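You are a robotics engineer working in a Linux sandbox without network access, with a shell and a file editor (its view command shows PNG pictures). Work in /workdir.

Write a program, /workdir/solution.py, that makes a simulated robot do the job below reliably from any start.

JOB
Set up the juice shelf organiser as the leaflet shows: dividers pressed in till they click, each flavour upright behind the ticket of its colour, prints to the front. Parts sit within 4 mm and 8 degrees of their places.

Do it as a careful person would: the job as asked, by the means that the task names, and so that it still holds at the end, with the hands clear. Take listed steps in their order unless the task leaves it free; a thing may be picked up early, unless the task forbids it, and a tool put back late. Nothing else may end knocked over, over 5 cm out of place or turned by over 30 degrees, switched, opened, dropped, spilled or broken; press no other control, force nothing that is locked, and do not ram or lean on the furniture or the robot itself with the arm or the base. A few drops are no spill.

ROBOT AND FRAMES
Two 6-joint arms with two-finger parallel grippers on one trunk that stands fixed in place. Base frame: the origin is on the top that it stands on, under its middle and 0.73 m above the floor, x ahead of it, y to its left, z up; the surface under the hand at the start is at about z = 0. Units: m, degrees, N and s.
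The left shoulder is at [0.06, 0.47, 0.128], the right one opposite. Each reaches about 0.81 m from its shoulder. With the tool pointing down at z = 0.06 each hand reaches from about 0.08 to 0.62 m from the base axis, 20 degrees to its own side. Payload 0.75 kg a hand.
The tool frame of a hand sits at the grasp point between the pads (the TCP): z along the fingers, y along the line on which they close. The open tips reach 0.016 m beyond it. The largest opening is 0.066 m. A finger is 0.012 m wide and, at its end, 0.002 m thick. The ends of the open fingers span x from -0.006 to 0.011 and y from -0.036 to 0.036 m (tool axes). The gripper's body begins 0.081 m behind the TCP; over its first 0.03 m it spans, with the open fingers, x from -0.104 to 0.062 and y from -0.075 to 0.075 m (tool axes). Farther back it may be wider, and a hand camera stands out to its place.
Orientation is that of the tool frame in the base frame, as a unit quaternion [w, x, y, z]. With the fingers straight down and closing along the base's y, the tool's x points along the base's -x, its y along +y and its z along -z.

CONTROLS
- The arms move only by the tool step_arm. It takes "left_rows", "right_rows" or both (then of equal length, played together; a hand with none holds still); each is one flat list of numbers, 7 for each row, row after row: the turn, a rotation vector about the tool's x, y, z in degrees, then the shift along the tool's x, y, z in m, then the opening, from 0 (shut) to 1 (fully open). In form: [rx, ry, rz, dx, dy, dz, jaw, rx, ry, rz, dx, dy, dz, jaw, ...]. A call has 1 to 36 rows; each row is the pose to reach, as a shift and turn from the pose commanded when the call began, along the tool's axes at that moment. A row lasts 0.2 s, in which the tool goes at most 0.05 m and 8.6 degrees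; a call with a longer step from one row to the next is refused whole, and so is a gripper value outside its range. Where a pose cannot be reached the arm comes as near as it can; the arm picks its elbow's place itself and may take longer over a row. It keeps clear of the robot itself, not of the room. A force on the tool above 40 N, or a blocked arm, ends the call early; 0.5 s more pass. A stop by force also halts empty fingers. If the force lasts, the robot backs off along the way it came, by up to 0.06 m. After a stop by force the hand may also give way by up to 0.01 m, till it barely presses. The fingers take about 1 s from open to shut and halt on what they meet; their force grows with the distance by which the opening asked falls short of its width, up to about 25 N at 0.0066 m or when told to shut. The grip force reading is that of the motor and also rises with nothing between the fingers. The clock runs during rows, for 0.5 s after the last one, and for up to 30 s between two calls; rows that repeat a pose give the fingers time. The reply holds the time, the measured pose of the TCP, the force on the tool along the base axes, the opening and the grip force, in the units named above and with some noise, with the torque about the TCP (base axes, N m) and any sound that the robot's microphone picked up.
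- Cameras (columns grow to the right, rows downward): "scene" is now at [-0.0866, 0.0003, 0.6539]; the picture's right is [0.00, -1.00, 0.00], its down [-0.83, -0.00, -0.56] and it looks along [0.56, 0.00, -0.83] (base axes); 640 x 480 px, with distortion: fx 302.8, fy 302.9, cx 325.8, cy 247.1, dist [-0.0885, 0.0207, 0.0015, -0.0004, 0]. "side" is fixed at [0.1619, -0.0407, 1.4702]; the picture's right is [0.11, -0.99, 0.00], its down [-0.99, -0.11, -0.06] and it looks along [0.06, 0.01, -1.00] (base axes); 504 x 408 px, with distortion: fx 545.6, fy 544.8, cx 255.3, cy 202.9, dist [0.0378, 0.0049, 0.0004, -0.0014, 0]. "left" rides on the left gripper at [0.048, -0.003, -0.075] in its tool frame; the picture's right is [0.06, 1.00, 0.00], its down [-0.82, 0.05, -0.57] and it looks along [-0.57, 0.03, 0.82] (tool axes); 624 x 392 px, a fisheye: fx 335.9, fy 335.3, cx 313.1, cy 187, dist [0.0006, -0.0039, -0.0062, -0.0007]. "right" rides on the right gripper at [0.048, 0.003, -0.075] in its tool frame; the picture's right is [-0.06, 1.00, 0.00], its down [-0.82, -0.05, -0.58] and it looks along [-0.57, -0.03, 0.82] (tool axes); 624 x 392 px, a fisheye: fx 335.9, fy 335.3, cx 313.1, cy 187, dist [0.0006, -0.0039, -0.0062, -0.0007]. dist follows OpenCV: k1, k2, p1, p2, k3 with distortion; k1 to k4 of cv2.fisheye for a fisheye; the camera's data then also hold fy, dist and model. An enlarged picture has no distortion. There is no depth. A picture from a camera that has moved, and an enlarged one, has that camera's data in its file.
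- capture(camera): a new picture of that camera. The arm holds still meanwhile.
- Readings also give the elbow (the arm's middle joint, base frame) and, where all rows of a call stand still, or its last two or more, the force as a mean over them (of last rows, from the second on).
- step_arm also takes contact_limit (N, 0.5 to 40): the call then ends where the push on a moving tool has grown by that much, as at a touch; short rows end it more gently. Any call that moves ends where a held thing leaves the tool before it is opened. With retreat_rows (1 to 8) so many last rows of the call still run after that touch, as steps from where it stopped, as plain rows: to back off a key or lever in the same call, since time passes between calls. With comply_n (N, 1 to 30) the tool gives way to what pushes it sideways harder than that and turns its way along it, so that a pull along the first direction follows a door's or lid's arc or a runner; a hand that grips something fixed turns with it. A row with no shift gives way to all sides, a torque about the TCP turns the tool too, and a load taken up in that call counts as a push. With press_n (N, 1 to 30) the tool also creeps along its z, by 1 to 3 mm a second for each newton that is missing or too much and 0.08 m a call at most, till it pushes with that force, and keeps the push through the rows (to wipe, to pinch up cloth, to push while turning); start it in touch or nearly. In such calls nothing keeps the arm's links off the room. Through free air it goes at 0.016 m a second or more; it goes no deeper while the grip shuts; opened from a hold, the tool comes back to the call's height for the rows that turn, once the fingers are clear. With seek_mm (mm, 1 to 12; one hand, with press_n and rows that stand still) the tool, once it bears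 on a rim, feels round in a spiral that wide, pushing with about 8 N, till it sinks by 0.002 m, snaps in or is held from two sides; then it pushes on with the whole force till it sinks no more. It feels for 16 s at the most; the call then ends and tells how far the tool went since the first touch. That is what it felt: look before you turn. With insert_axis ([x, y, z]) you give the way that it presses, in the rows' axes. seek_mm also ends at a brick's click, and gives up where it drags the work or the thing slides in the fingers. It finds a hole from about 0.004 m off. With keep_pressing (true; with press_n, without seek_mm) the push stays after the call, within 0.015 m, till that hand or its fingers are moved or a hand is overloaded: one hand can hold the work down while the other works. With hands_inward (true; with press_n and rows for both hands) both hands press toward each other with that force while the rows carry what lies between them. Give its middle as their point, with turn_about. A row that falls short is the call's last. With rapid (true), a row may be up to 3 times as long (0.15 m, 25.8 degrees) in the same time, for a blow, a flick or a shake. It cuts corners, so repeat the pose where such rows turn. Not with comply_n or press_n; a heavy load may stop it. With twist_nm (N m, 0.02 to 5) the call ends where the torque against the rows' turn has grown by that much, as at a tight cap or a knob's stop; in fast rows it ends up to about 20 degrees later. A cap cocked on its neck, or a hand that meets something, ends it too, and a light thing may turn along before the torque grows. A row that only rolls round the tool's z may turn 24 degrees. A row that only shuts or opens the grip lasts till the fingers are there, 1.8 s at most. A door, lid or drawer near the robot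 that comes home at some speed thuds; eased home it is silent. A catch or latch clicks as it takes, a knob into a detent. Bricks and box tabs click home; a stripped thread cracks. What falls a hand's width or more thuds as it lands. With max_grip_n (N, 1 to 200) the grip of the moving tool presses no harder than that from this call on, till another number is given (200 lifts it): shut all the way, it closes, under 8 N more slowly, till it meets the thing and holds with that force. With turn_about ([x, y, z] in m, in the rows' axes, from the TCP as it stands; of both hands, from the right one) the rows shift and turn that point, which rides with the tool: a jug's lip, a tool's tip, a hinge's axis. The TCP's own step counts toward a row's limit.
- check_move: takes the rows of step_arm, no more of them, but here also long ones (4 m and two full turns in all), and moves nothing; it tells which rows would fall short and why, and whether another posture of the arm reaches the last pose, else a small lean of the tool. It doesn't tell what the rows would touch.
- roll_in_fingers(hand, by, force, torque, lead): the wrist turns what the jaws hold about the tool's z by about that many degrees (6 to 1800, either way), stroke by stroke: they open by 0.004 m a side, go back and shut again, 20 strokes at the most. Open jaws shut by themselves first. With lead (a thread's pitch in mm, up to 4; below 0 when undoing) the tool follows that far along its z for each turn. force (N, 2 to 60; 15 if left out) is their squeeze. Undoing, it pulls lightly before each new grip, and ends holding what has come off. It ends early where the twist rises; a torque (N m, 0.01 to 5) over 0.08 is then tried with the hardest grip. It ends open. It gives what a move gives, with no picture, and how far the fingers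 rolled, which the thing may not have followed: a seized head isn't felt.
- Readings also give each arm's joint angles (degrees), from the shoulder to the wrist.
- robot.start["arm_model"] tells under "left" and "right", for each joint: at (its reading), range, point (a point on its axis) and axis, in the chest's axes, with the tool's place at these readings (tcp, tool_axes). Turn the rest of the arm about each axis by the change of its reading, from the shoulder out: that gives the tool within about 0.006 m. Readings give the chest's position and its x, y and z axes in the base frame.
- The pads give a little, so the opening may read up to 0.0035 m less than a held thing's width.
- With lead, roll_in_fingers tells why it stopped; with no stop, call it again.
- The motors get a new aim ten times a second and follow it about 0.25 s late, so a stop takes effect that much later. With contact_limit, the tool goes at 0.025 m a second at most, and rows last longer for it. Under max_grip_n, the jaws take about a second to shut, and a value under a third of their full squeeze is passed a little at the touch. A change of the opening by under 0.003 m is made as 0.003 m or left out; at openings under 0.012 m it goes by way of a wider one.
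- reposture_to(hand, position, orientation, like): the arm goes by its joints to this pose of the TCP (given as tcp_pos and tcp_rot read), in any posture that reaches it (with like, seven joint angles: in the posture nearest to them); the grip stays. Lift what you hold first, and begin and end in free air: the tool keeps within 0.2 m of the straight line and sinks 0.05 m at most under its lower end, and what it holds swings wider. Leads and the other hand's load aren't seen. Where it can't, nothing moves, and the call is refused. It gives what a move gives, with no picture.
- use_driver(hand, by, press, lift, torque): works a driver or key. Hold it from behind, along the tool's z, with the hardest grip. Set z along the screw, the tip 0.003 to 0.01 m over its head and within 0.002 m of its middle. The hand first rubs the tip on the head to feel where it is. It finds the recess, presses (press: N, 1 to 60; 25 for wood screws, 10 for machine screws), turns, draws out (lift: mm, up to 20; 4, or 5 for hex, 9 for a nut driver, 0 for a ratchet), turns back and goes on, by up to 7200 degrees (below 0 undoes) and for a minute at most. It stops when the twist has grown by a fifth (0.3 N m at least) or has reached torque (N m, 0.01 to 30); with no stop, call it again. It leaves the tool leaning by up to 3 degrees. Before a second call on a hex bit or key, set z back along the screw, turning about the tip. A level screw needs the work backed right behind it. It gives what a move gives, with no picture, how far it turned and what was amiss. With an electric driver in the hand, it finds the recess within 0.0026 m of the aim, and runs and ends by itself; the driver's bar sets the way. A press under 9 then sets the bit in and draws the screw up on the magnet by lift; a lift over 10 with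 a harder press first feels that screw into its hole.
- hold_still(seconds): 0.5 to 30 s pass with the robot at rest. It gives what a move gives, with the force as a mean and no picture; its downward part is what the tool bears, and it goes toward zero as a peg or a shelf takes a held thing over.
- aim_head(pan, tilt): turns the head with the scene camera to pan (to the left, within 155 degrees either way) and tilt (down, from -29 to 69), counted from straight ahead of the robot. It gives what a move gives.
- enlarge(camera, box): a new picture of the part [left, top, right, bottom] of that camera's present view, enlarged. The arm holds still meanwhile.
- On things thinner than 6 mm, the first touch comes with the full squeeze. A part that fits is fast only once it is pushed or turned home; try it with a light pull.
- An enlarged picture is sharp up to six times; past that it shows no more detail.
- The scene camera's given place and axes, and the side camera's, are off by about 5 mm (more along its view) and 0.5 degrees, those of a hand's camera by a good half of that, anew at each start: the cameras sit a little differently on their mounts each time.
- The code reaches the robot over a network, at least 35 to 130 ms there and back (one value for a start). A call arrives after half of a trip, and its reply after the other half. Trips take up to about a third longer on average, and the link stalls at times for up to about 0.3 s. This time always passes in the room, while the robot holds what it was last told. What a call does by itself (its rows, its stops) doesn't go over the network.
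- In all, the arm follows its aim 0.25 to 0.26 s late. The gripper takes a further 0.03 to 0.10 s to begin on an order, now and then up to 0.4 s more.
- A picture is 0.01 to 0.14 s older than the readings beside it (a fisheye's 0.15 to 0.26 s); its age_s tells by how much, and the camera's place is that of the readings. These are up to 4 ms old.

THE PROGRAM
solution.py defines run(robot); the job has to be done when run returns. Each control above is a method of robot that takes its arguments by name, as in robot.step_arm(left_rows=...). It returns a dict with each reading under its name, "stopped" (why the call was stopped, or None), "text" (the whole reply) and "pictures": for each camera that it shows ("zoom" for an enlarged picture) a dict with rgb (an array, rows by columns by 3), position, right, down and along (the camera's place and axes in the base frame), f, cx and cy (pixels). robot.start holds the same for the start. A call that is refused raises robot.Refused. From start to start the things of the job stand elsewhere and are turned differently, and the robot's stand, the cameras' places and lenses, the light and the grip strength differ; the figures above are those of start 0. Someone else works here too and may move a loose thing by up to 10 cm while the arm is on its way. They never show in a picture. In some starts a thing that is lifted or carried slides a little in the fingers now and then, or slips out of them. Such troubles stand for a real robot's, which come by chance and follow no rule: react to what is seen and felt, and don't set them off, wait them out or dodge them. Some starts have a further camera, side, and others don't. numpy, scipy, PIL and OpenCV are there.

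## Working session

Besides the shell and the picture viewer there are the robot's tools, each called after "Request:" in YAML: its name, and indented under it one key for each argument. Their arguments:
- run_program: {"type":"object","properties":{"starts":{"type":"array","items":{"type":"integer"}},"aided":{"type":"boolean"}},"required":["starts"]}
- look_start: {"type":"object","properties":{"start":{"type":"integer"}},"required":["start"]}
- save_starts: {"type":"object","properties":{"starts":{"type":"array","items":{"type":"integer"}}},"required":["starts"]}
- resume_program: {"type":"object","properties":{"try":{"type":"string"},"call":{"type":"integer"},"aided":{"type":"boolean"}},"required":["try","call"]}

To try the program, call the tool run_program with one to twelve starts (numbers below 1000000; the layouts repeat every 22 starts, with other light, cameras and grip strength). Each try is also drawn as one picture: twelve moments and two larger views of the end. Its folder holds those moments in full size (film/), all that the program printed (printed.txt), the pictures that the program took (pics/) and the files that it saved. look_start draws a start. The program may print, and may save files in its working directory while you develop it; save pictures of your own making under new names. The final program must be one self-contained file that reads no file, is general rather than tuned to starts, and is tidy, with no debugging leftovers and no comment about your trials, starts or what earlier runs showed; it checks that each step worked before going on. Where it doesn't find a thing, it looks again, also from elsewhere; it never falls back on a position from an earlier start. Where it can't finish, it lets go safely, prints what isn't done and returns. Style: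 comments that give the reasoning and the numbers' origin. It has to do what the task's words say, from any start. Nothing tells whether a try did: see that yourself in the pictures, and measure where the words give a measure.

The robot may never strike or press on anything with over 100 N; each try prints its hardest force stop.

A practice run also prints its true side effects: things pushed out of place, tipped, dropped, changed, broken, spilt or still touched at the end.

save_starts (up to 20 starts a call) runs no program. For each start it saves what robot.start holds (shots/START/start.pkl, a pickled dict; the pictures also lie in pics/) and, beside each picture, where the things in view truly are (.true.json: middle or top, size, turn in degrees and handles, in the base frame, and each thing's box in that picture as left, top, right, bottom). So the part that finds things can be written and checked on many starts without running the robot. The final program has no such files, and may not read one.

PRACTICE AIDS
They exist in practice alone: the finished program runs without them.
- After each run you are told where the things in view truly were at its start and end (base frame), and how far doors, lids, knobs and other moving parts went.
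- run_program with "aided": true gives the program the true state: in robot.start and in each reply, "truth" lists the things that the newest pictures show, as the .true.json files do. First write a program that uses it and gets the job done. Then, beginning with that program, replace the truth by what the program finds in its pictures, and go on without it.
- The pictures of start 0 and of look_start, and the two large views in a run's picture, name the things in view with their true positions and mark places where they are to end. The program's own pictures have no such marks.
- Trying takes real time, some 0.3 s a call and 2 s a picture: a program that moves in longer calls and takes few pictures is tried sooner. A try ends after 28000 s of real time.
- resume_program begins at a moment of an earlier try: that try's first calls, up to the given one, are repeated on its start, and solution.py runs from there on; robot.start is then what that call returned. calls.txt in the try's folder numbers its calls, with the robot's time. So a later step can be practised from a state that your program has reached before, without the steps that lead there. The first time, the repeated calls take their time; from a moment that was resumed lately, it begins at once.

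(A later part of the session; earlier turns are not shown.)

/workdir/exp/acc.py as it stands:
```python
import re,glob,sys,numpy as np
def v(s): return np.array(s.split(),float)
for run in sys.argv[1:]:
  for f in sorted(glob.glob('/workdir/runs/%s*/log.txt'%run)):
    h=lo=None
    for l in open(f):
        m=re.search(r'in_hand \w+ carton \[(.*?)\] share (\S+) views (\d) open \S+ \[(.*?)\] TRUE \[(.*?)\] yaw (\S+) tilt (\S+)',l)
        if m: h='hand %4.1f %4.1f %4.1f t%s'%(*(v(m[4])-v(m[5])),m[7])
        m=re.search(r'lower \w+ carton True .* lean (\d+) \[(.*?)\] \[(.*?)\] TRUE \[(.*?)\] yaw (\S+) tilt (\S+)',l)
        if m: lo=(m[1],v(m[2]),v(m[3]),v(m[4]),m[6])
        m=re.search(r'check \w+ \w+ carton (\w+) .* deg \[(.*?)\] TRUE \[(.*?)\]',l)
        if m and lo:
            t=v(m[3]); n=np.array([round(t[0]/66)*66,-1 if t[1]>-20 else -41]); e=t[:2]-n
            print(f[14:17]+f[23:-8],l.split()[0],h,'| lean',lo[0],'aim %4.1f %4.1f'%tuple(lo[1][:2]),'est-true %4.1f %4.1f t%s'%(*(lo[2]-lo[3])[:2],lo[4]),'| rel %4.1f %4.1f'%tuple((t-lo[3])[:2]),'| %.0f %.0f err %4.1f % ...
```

```bash
cd /workdir; for s in 30 31 32 33; do echo "== $s"; ./ev 028_start$s; done; python3 exp/acc.py 028 | sed 's/ 0\./  ./g; s/-0\./ -./g; s/  */ /g; s/hand.*| lean/lean/'
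```

```text
== 30
160  lower back stop False [430.0 140.0 -0.3] lean 20 [0.3 -1.4 3.0 -0.5 -0.1] [-171.4 -168.5] TRUE [-167.6 -170.1]
169  lower back stop False [430.0 140.0 -0.3] lean 21 [0.2 -0.9 3.3 -0.4 -0.1 -0.1] [-171.0 -168.7] TRUE [-167.6 -170.1]
189  : the back stop doesn't go in
237  : the back stop doesn't go in
596  Not done: divider, back stop, back stop, back stop, guava ticket, litchi ticket, orange ticket, back guava, back li
== 31
54  STOPPED step_arm stopped in row 6 (left hand): the held thing left the tool; the commanded pose is now the measured 
54  : stopped in row 6 (left hand): the held thing left the tool; the commanded pose is now the measured one
382  check litchi ticket False 3.3 mm 1.8 [0.6 -65.4] TRUE [-0.3 -65.0]
385  : the litchi ticket isn't where it was
403  : the litchi ticket isn't where it was
567  check back guava True 2.9 mm 0.2 [-63.2 -1.0] TRUE [-63.0 -0.9]
642  check back litchi False 3.1 mm 0.4 [2.9 -0.9] TRUE [3.0 -0.1]
669  check back litchi True 1.5 mm 0.4 [-1.3 -0.4] TRUE [-2.0 -1.0]
710  check back orange True 1.3 mm 0.2 [65.9 0.2] TRUE [65.0 0.9]
793  check front guava True 1.0 mm 0.3 [-65.8 -41.8] TRUE [-64.7 -41.9]
818  check front litchi True 1.2 mm 0.6 [-0.5 -41.0] TRUE [0.3 -40.0]
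864  check front orange True 2.1 mm 0.6 [64.6 -41.8] TRUE [65.3 -41.1]
877  The organiser is set up.
== 32
357  check back guava True 2.5 mm 0.2 [-66.3 -3.3] TRUE [-66.0 -4.0]
382  check back litchi True 1.4 mm 0.3 [-1.2 -1.0] TRUE [0.0 -1.0]
410  check back orange True 0.9 mm 0.3 [65.9 -1.7] TRUE [66.0 -2.0]
483  check front guava True 1.7 mm 0.3 [-66.3 -42.4] TRUE [-65.0 -43.0]
536  check front litchi True 1.2 mm 0.6 [-0.0 -41.6] TRUE [1.0 -41.0]
592  check front orange True 2.0 mm 0.7 [64.5 -42.1] TRUE [65.0 -42.0]
605  The organiser is set up.
== 33
92  lower divider False [324.9 -23.9] lean 0 [-0.3 1.6 5.4 0.3 0.0 -0.0] [-99.3 1.4]
101  : the left hand has met something
129  lower divider False [324.5 -23.9] lean 5 [1.0 -0.7 9.1 -0.1 -0.1 -0.0] [-100.0 0.7]
173  lower divider False [259.5 -13.4] lean 1 [-1.0 1.3 6.4 0.5 0.2 -0.0] [-33.9 1.0] TRUE [-32.7 1.9]
295  : can't settle on a grip for the back stop
450  check back guava True 1.8 mm 0.3 [-65.2 0.4] TRUE [-65.8 -0.3]
478  check back litchi True 1.9 mm 0.6 [1.4 -1.2] TRUE [1.3 -1.8]
518  check back orange True 2.4 mm 1.1 [66.7 1.0] TRUE [65.8 0.3]
521  : the guava isn't where it was
536  : the guava isn't where it was
642  Not done: front guava, front litchi carton, front orange carton
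02831 567 lean 11 aim 2.3 -.4 est-true -.1 .5 t1 | rel 1.0 .0 | -66 -1 err 3.0 .1 = 3.0 T
02831 642 lean 10 aim 2.4 1.6 est-true .0 .4 t0 | rel 1.0 -.1 | 0 -1 err 3.0 .9 = 3.1 F
02831 669 lean 1 aim -1.0 -.4 est-true -.2 -.4 t0 | rel -1.0 -1.0 | 0 -1 err -2.0 .0 = 2.0 T
02831 710 lean 10 aim .6 .1 est-true .3 -.4 t1 | rel -1.0 1.1 | 66 -1 err -1.0 1.9 = 2.1 T
02831 793 lean 1 aim .9 2.1 est-true -.6 1.7 t0 | rel .0 .0 | -66 -41 err 1.3 -.9 = 1.6 T
02831 818 lean 1 aim -.5 1.3 est-true -.3 -1.5 t1 | rel .0 .0 | 0 -41 err .3 1.0 = 1.0 T
02831 864 lean 9 aim -.9 .3 est-true -1.1 -1.9 t1 | rel .0 .0 | 66 -41 err -.7 -.1 = .7 T
02832 357 lean 10 aim 1.0 -.6 est-true -.3 2.3 t1 | rel .0 -1.0 | -66 -1 err .0 -3.0 = 3.0 T
02832 382 lean 0 aim -.8 -.7 est-true -1.0 .2 t0 | rel .0 .0 | 0 -1 err .0 .0 = .0 T
02832 410 lean 9 aim -.1 -.4 est-true -.8 .9 t1 | rel -1.0 -1.0 | 66 -1 err .0 -1.0 = 1.0 T
02832 483 lean 1 aim .2 .4 est-true -1.3 .9 t0 | rel .0 .0 | -66 -41 err 1.0 -2.0 = 2.2 T
02832 536 lean 0 aim -.5 .6 est-true -1.3 -.4 t0 | rel .0 .0 | 0 -41 err 1.0 .0 = 1.0 T
02832 592 lean 10 aim -.8 .2 est-true -1.3 .9 t0 | rel -1.0 .0 | 66 -41 err -1.0 -1.0 = 1.4 T
02833 450 lean 9 aim 1.0 -.7 est-true .7 .3 t1 | rel -.2 1.0 | -66 -1 err .2 .7 = .7 T
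02833 478 lean 1 aim 1.0 -1.4 est-true .1 1.5 t0 | rel 1.0 .2 | 0 -1 err 1.3 -.8 = 1.5 T
02833 518 lean 10 aim .5 -.0 est-true .7 -.3 t1 | rel .0 .0 | 66 -1 err -.2 1.3 = 1.3 T
```

```bash
cd /workdir
./lg 028_start33 519 552 '   f ' | cut -c1-170; ./lg 028_start30 138 162 | cut -c1-160; d=runs/028_start33/dbg; e=runs/028_start30/dbg; ls $d | awk -F_ '$1>=519 && $1<=540' | grep jpg | tr '\n' ' ';  ls $e | awk -F_ '$1>=138 && $1<=165' | grep jpg | tr '\n' ' '
```

```text
521 1162  look_at guava carton [0.0 0 0 0 0 0] share -0.30
521 1162 PRINT Looking again: the guava carton isn't where it was
534 1168  search [('guava carton', '[293.0 -548.4 27.9]', '85', '0.75')] 0
534 1168 survey missing []
536 1178  look_at guava carton [0.0 0 0 0 0 0] share -0.49
536 1178 PRINT Looking again: the guava carton isn't where it was
549 1185  search [('guava carton', '[293.1 -548.4 27.9]', '85', '0.73')] 0
549 1185 survey missing []
551 1196  look_at guava carton [0.0 0 0 0 0 0] share -0.49
551 1196 PRINT Looking again: the guava carton isn't where it was
138 305  lower divider True [198.3 12.7 4.0] lean 0 [0.5 0.7 0.3 0 -0.1 0] [33.5 0.6 30.3] TRUE [33.7 -0.6 30.0] yaw 0 tilt 0
141 309  look deck [0.1 0.2 0 0 0 0] local [0 0.3 0.7 0.2 0 0] sup 0.89 500
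142 309  sight 0.71 2
142 309  check divider True 0 mm 0 deg [33.0 0 30.0] TRUE [33.7 -0.6 30.0] yaw 0 tilt 0
144 318  look_at back stop [-0.4 -1.3 2.1 -0.7 0.2 1.2] share 0.70
144 318 grip left back stop [462.3 319.5 44.7] at [0.0 -12.0 62.0] w 4 lean 12 open 22
151 333  gripped 2.8 [0.1 0.2 0.2 0 0 0]
155 345  in_hand back stop [0.8 -0.5 -0.2 -0.4 -0.6 -0.1] share 0.51 views 1 open 2.8 [-170.5 -168.7 63.4] TRUE [-167.4 -171.1 61.0] yaw -13
159 354    f 2 [0.3 -1.3 3.1 -0.4 0.1 0] [8.3 -2.7 13.0]
160 356    f 5 [0.3 -1.4 3.0 -0.5 -0.1 0.3] [1.3 0.8 10.5]
160 356  lower back stop False [430.0 140.0 -0.3] lean 20 [0.3 -1.4 3.0 -0.5 -0.1 0.3] [-171.4 -168.5 39.0] TRUE [-167.6 -170.1 36.0] yaw -1
0521_at0.jpg 0534_survey0.jpg 0536_at0.jpg 0142_check0.jpg 0142_check1.jpg 0144_at0.jpg 0155_hand0.jpg 0163_hand0.jpg 
```

```bash
cd /workdir && wc -l src/*.py && cat src/j_work.py
```

```text
    95 src/a_math.py
   398 src/b_vision.py
   117 src/c_parts.py
   535 src/d_find.py
    58 src/e_clear.py
   292 src/f_arm.py
    96 src/g_route.py
   444 src/h_world.py
   297 src/i_plan.py
   421 src/j_work.py
  2753 total
# ------------------------------------------------------------------ the job


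class Seat:
    """A place in the deck for one part.  Slots and sockets are `depth` deep.  The part is aimed `back` mm behind it."""

    def __init__(self, name, shape, tint, x, y, depth, back=0):
        self.name, self.shape, self.tint, self.depth, self.back = name, shape, tint, depth * MM, back * MM
        self.T = shift(x * MM, y * MM, (16 - depth) * MM)
        self.flips = (np.eye(4), turn(EZ, math.pi)) if shape is DIVIDER else (np.eye(4),)
        self.part = None

    def suits(self, body):
        return body.shape is self.shape and body.tint == self.tint

    def aims(self, deck):
        return [deck.T @ self.T @ shift(y=self.back) @ flip for flip in self.flips]

    def error(self, deck, body):
        """How far the worst of the middles of a part's top and foot is from its place, and by how much it is turned."""
        ends = body.shape.corners.max(0) * [0 * EZ, EZ]
        return min((np.linalg.norm(apply(T, ends) - apply(body.T, ends), axis=1).max(), apart(T, body.T)[1])
                   for T in (deck.T @ self.T @ flip for flip in self.flips))

    def holds(self, deck, body):
        """Whether a part is within the job's 4 mm and 8 degrees, less what the cameras may be off by."""
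        distance, angle = self.error(deck, body)
        return distance < 2.9 * MM and angle < 4.5 * DEG


def seats_for(lanes):
    """The leaflet's steps in their order.  Its rows of cartons are only 3 mm apart, so each is aimed a little away."""
    seats = [Seat("divider", DIVIDER, None, x, 0, 12) for x in SLOTS]
    seats += [Seat("back stop", STOP, "stop", x, 36, 10.5) for x in LANES]
    seats += [Seat(name + " ticket", TICKET, name, x, -66, 12) for x, name in zip(LANES, lanes)]
    return seats + [Seat(f"{row} {name} carton", CARTON, name, x, y, 0, back)
                    for row, y, back in (("back", -1, 0.7), ("front", -41, -0.7)) for x, name in zip(LANES, lanes)]


class Job:
    def __init__(self, world):
        self.world, self.planner, self.seats = world, Planner(world), seats_for(world.lanes)

    @property
    def loose(self):
        """The things that are neither in their seats nor in the tray's slots."""
        seated = [seat.part for seat in self.seats]
        return [b for b in self.world.things if b not in seated and (b.shape in (CARTON, STOP) or tilt_of(b.T) > 5 * DEG)]

    def to_do(self):
        for seat in self.seats:
            if seat.part not in self.world.things:
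                seat.part = None
        return [seat for seat in self.seats if not seat.part]

    # -- skills

    def take(self, move, choose):
        """Goes to a thing, looks at it, grips it and lifts it clear.  `choose` plans anew after the look."""
        world, arm, body = self.world, move.arm, move.body
        world.park(world.other(arm))
        for _ in range(4):
            arm.jaw = move.access.opening / FULL_OPENING
            world.travel(arm, body.T @ move.grip.tool @ shift(z=-move.access.back))
            world.look_at(arm, body)
            move = choose(arm, body)
            if not move:
                return None
            tool = body.T @ move.grip.tool
            over = tool @ shift(z=-move.access.back)
            distance, angle = apart(arm.T, over)
            if distance < 0.022 and angle < 12 * DEG:
                break
        else:
            raise Trouble(f"can't settle on a grip for the {body.name}")
        self.planner.failures[body, id(move.grip)] += 0.7
        self.grip(arm, body, move.grip, move.access.opening, over)
        world.things.remove(body)
        arm.way_out = [shift(*lift) @ arm.T for lift in move.access.lifts]
        self.come_out(arm)
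        return move

    def grip(self, arm, body, grip, opening, over):
        tool = body.T @ grip.tool
        arm.jaw = opening / FULL_OPENING
        arm.go(over, speed=0.06)
        arm.way_out = [over]
        arm.edge_to(tool)
        if apart(arm.T, tool)[0] < 6 * MM:
            arm.settle(tool, 1.2 * MM)
        if apart(arm.T, tool)[0] > 3 * MM:
            raise Trouble(f"the fingers don't get to the {body.name}")
        arm.fingers(0, SQUEEZE[body.shape])
        # The pads give, so the opening reads up to 3.5 mm less than the width.
        if not max(MM, grip.width - 5.5 * MM) < arm.opening < grip.width + 1.5 * MM:
            arm.fingers(opening)
            raise Trouble(f"the fingers missed the {body.name}")
        # Closing has drawn the thing to the middle between the pads.
        off = apply(inv(tool), apply(arm.T, PADS)) - PADS
        arm.held, arm.grip = body, grip._replace(tool=grip.tool @ shift(off[0], 0, off[2]))

    @staticmethod
    def come_out(arm):
        way, arm.way_out = arm.way_out, []
        arm.go(*way, speed=0.06, free=False)

    def hover(self, arm, goals, flat):
        """Brings the held thing over one of the goals, which `goals()` gives as they are then believed to be,
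        and measures there how it sits in the hand.  Returns that goal and its Access."""
        world, body, looked, doubts = self.world, arm.held, False, 0
        for _ in range(6):
            move = self.planner.best([body], [(0, T) for T in goals()], False, [arm])
            if not move:
                return None
            way = access(world.own_space(arm), body, arm.grip, move.goal, LEAVING)
            over = shift(*way.lifts[-1]) @ move.goal @ arm.grip.tool
            distance, angle = apart(arm.T, over)
            if distance > 8 * MM or angle > 4 * DEG or not looked:
                world.park(world.other(arm))
                world.travel(arm, over)
            if looked and distance < 0.035 and angle < 8 * DEG:
                return move.goal, way
            views = [world.look(arm, flat)]
            if flat and body.shape is not TICKET:  # the head sees a ticket only edge on
                views += world.head_view(apply(arm.T, 0.03 * EZ), flat)
            # If the fingers hide too much of it, it is taken to sit as it was gripped; the rest goes by feel.
            # A carton is never so hidden, so it has to be put aside and looked at.
            doubts += world.look_in_hand(arm, views) < 0.2
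            if doubts > 1 and flat and body.shape is CARTON:
                return None
            looked = doubts != 1
        raise Trouble(f"the {body.name} doesn't come to rest over its place")

    @staticmethod
    def entry(arm, goal, depth):
        """The poses by which the held part goes from above its hole till it is half in.  The chamfers can't guide
        the ends of a plate, which would rather swing in the pads.  So one corner dips in first and is slid to the
        slot's end, and that brings the other corner over the other end."""
        if arm.held.shape is STOP:
            return [goal @ shift(z=depth + z * MM) for z in (4, -6)]
        half = arm.held.shape.corners.max(0)[:2]
        along = np.eye(3)[half.argmax()]
        along = along * np.sign(goal[:3, :3] @ along @ (goal - arm.shoulder)[:3, 3] + 1e-9)
        corner = shift(*along * half.max())
        tipped = corner @ turn(np.cross(EZ, along), min(5 * DEG, 5 * MM / half.max())) @ inv(corner)
        # The cameras see a divider's ends less well than a ticket's: to about 3 mm rather than 1.7 mm.
        play, dip = MM + 0.03 * half.max(), 4 * MM + 0.025 * half.max()
        steps = ((-play, 4 * MM, tipped), (-play, -dip, tipped), (0.72 * play, -dip, tipped), (MM, -6 * MM, np.eye(4)))
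        return [goal @ shift(*along * ahead + EZ * (depth + z)) @ T for ahead, z, T in steps]

    def insert(self, arm, goal, depth, clicks, offset):
        """Pushes the held part into a hole.  Returns whether it got to the bottom, or clicked if it has to.
        An arm that meets a rim is shoved outward, so it aims `offset` towards its shoulder, at the rim that guides."""
        inward = offset * unit((arm.shoulder - goal)[:3, 3] * [1, 1, 0])
        if arm.held.shape in PLATES:
            across = goal[:3, arm.held.shape.corners.max(0).argmin()]
            inward = across * (across @ inward)
        mouth, *steps = [shift(*inward) @ T @ arm.grip.tool for T in self.entry(arm, goal, depth)]
        arm.edge_to(mouth)
        arm.settle(mouth)
        arm.clicked = False
        arm.go(*steps, speed=0.02, free=False, push=0)
        for newtons in (8, 15, None):  # the chamfer has to overcome the friction of the joints, or of the deck
            lag = arm.T[2, 3] - steps[-1][2, 3]
            if lag < 3 * MM:
                break
            if not newtons:
                return False
            arm.go(shift(z=lag - MM) @ steps[-1], speed=0.02, free=False, push=newtons)
        tool = goal @ arm.grip.tool
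        for newtons in range(8, 57, 8) if clicks else (5, 12):
            arm.go(tool, speed=0.02, free=False, push=newtons)
            height = arm.T[2, 3] - tool[2, 3]
            done = arm.clicked if clicks else height < 2 * MM
            # The catch is in the last 3 mm, so higher up it is jammed.  The robot stops by itself at 40 N.
            if done or newtons > 8 and height > 3.6 * MM or arm.reply[arm.hand + "_force"][2] > 30:
                break
        arm.follow([arm.q], free=False)
        return done

    def set_down(self, arm, goal, flat):
        """Stands the held thing down, anew if it then is off its place.  Returns its pose, or None if it didn't get down."""
        tool, lead = goal @ arm.grip.tool, np.eye(4)
        arm.edge_to(shift(z=5 * MM) @ tool)
        for _ in range(4):
            arm.settle(shift(z=5 * MM) @ lead @ tool)
            for newtons in (2, 5):
                arm.go(lead @ tool, speed=0.02, free=False, push=newtons)
                if arm.T[2, 3] < tool[2, 3] + 2 * MM:
                    break
            else:
                return None
            arm.follow([arm.q], free=False)
            if flat:  # the arm bends by a millimetre or two as it comes down and is rid of the weight
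                was = flat.T
                self.world.look(arm, flat)
                goal, tool = (flat.T @ inv(was) @ T for T in (goal, tool))
            off = (apply(arm.T, PADS) - apply(tool, PADS))[:2]
            if np.linalg.norm(off) < 1.6 * MM:
                break
            lead = shift(*-0.3 * off) @ lead
        return shift(*off) @ goal

    def let_go(self, arm, goal, way):
        body = arm.held
        body.T, arm.held = goal, None
        self.world.add(body)
        arm.way_out = [arm.T @ shift(z=-way.back)]
        arm.fingers(way.opening)
        self.come_out(arm)
        return body

    def put(self, arm, goals, flat=None, depth=0.0):
        """Puts the held thing down, or into a hole of a flat thing.  Returns it, or None if there is no way to."""
        for offset in (0.7, 1.5, -0.5, 2.3):
            found = self.hover(arm, goals, flat)
            if not found:
                return None
            goal, way = found
            poses = [shift(*lift) @ goal @ arm.grip.tool for lift in way.lifts]
            arm.go(*poses[::-1], speed=0.05)
            arm.way_out = poses
            arm.settle(poses[0], 1.2 * MM)
            clicks = arm.held.shape is DIVIDER and flat is self.world.deck
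            if not depth:
                goal = self.set_down(arm, goal, flat)
            if self.insert(arm, goal, depth, clicks, offset * MM) if depth else goal is not None:
                self.planner.failures.clear()
                return self.let_go(arm, goal, way)
            self.come_out(arm)
        raise Trouble(f"the {arm.held.name} doesn't go in")

    def sight(self, arm, seat, body):
        """Fits a part that has been put into a seat, and returns the share of it that the cameras make out."""
        world, seated = self.world, inv(self.world.deck.T) @ body.T
        views = [world.look(arm, world.deck)] + world.head_view(body.middle, world.deck)
        aimed, others = world.deck.T @ seated, world.bodies(body)
        trial = body.at(aimed)
        if not seat.depth:
            starts = [aimed @ shift(x * MM, y * MM) for x, y in itertools.product((0, -3, 3), repeat=2)]
            spread = ((4 * MM, 4 * MM, 0.5 * MM), (0.5 * DEG, 0.5 * DEG, 4 * DEG))
            return best_of(views, body, starts, others, lambda b: [near_to(b, b.T, *spread)])
        # A hole holds a part to a fraction of a millimetre, unless it is only part way in.
        share = best_of(views, trial, [aimed], others, lambda b: [near_to(b, aimed, 0.7 * MM, 0.5 * DEG)])
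        starts = [shift(z=z * MM) @ aimed for z in (0, 4, 8, 12)]
        better = best_of(views, trial, starts, others, lambda b: [near_to(b, b.T, 3 * MM, 2 * DEG)])
        if better > max(0.3, share + 0.1) and not seat.holds(world.deck, trial):
            share, body.T = better, trial.T
        return share

    def check(self, seat, body, arm=None):
        """Counts a seat as filled if the part is seen in it: by the hand that let it go, or else from farther off."""
        world, seated = self.world, inv(self.world.deck.T) @ body.T
        if not arm or self.sight(arm, seat, body) < 0.3 or not seat.holds(world.deck, body):
            body.T, skin = world.deck.T @ seated, body.shape.skin
            arm = world.stand_off(apply(body.T, skin[:, :3]), skin[:, 3:] @ body.T[:3, :3].T)
            if not arm or self.sight(arm, seat, body) < 0.22:
                world.lose(body)
                raise Trouble(f"the {seat.name} didn't stay")
        if seat.holds(world.deck, body):
            seat.part, body.placed = body, True

    # -- what to do next

    def set_aside(self, body, kept_clear=(), depth=0):
        """Stands a thing on a free spot, or first something that keeps it from being taken."""
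        planner, others = self.planner, [b for b in self.loose if b is not body]
        kept_clear = [self.world.deck, *kept_clear]
        for burden in planner.burdens(body, others) if depth < 2 and body in self.world.things else ():
            if self.set_aside(burden, kept_clear, depth + 1):
                return True
        move = planner.aside(body, kept_clear)
        if not move:
            move = depth < 2 and planner.aside(body, kept_clear, others)
            return bool(move) and any(self.set_aside(b, kept_clear, depth + 1) for b in planner.in_the_way(move, others))
        if not move.arm.held:
            move = self.take(move, lambda arm, _: planner.aside(body, kept_clear, arms=[arm]))
        if move and body.shape in PLATES:
            self.put(move.arm, lambda: self.world.vacant_slots(body.shape), self.world.tray, 14 * MM)
        elif move:
            self.put(move.arm, lambda: [move.goal])
        return True

    def fill(self, seat):
        """Makes one move towards filling a seat."""
        world, planner = self.world, self.planner
        held = [arm.held for arm in world.arms if arm.held]
        parts = held or [b for b in world.things if seat.suits(b) and all(b is not s.part for s in self.seats)]
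        if not parts:
            raise Trouble(f"can't find the {seat.name}")
        for body in parts:
            if not held and seat.holds(world.deck, body):  # it was put there, but a mishap kept it from being checked
                return self.check(seat, body)

        def plan(bodies, **options):
            return planner.best(bodies, [(0, T) for T in seat.aims(world.deck)], True, **options)

        if seat.suits(parts[0]):
            move = plan([b for b in parts if b in held or not planner.burdens(b, self.loose)])
            if move and move.grip.final:
                if held or self.take(move, lambda arm, body: plan([body], arms=[arm])):
                    if self.put(move.arm, lambda: seat.aims(world.deck), world.deck, seat.depth):
                        self.check(seat, move.body, move.arm)
                    else:
                        self.set_aside(move.body)
                return
            move = plan(parts, without=self.loose)
            if move and not held:
                others = [b for b in self.loose if b is not move.body]
                if any(self.set_aside(b) for b in planner.burdens(move.body, others) + planner.in_the_way(move, others)):
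                    return
        for body in sorted(parts, key=lambda b: tilt_of(b.T) < 10 * DEG):
            if (held or body in self.loose) and self.set_aside(body):
                return
        for body in parts if seat.shape is STOP and not held else ():  # it may be no back stop at all
            world.mirages.append(body.at(body.T))
            world.lose(body)
        raise Trouble(f"no way to take the {seat.name}")

    def bring_deck(self):
        """Makes one move towards having the deck where both arms reach all of it."""
        world, deck, loose = self.world, self.world.deck, self.loose
        poses, met = self.planner.deck_way(loose)
        hold = poses and self.planner.deck_grip(poses, loose)
        held = [arm.held for arm in world.arms if arm.held]
        if held and (not hold or met or hold[2]) and self.set_aside(held[0]):
            return
        if not hold:
            raise Trouble("no way to move the deck")
        arm, grip, more = hold
        if met + more:
            if not any(self.set_aside(body, [deck.at(T) for T in poses[::2]] + [deck.at(poses[-1])]) for body in met + more):
                raise Trouble("can't clear the way for the deck")
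            return
        world.park(world.other(arm))
        arm.jaw = (grip.width + 7 * MM) / FULL_OPENING
        world.travel(arm, shift(z=0.05) @ deck.T @ grip.tool)
        world.look(arm, deck)
        self.grip(arm, deck, grip, arm.jaw * FULL_OPENING, shift(z=0.02) @ deck.T @ grip.tool)
        arm.held = None
        try:
            path = [arm.joints(T @ grip.tool) for T in poses]
            if any(q is None for q in path):
                raise Trouble("the deck's way is out of reach")
            arm.follow(path, speed=0.05 if self.seats[-6].part else 0.08, free=False)
        finally:
            world.move_flat(deck, level_part(arm.T @ inv(grip.tool)))
            arm.follow([arm.q], free=False)
            arm.way_out = [shift(z=0.05) @ arm.T]
            arm.fingers(grip.width + 7 * MM)
        self.come_out(arm)
        world.survey()

    def recover(self):
        """Gets the hands into free air and looks at the whole table again."""
        world = self.world
        for arm in world.arms:
            if arm.held and (arm.opening < max(MM, arm.grip.width - 5.5 * MM) or "left the tool" in arm.reply["text"]):
                arm.held.T = arm.T @ inv(arm.grip.tool)
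                world.missing.append(arm.held)
                arm.held = None
            if arm.way_out:
                self.come_out(arm)
        world.survey()

    def work(self, mishaps):
        """Goes on till all is seen to be in place, or till 25 moves in a row, or 8 mishaps, have brought no progress."""
        fewest, troubled = math.inf, False
        while True:
            if len(self.to_do()) < fewest:
                fewest, moves, troubles = len(self.to_do()), 0, 0
            if moves > 25 or troubles > 8:
                return
            moves += 1
            try:
                if troubled:
                    self.recover()
                troubled, seats = False, self.to_do()
                if not seats:
                    self.world.survey()
                    if not self.to_do():
                        return
                elif self.planner.is_handy(self.world.deck.T):
                    self.fill(seats[0])
                else:
                    self.bring_deck()
            except mishaps as mishap:
                print(f"Looking again: {mishap}")
                troubled, troubles = True, troubles + 1

    def leave(self, mishaps):
        """Puts down what is still held, and takes the hands away."""
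        for arm in self.world.arms:
            with contextlib.suppress(*mishaps):
                if arm.way_out:
                    self.come_out(arm)
                if arm.held:
                    self.set_aside(arm.held)
            with contextlib.suppress(*mishaps):
                self.world.park(arm)


def run(robot):
    cv2.setNumThreads(1)
    mishaps = (Trouble, robot.Refused, ValueError)  # a fit to a picture that shows nothing of use ends in a ValueError
    # Tilted by 58 degrees, the head sees from the top's near edge to the leaflet's head.
    for pan, tilt in ((0, 58), (5, 56), (-5, 60), (0, 54)):
        try:
            world = World(robot, pan, tilt)
            world.get_ready()
            break
        except mishaps as mishap:
            print(f"Looking again: {mishap}")
    else:
        print("Not done: the whole job, since its parts couldn't be made out.")
        return
    job = Job(world)
    job.work(mishaps)
    job.leave(mishaps)
    left = [seat.name for seat in job.to_do()]
    print("Not done: " + ", ".join(left) if left else "The organiser is set up.")
```

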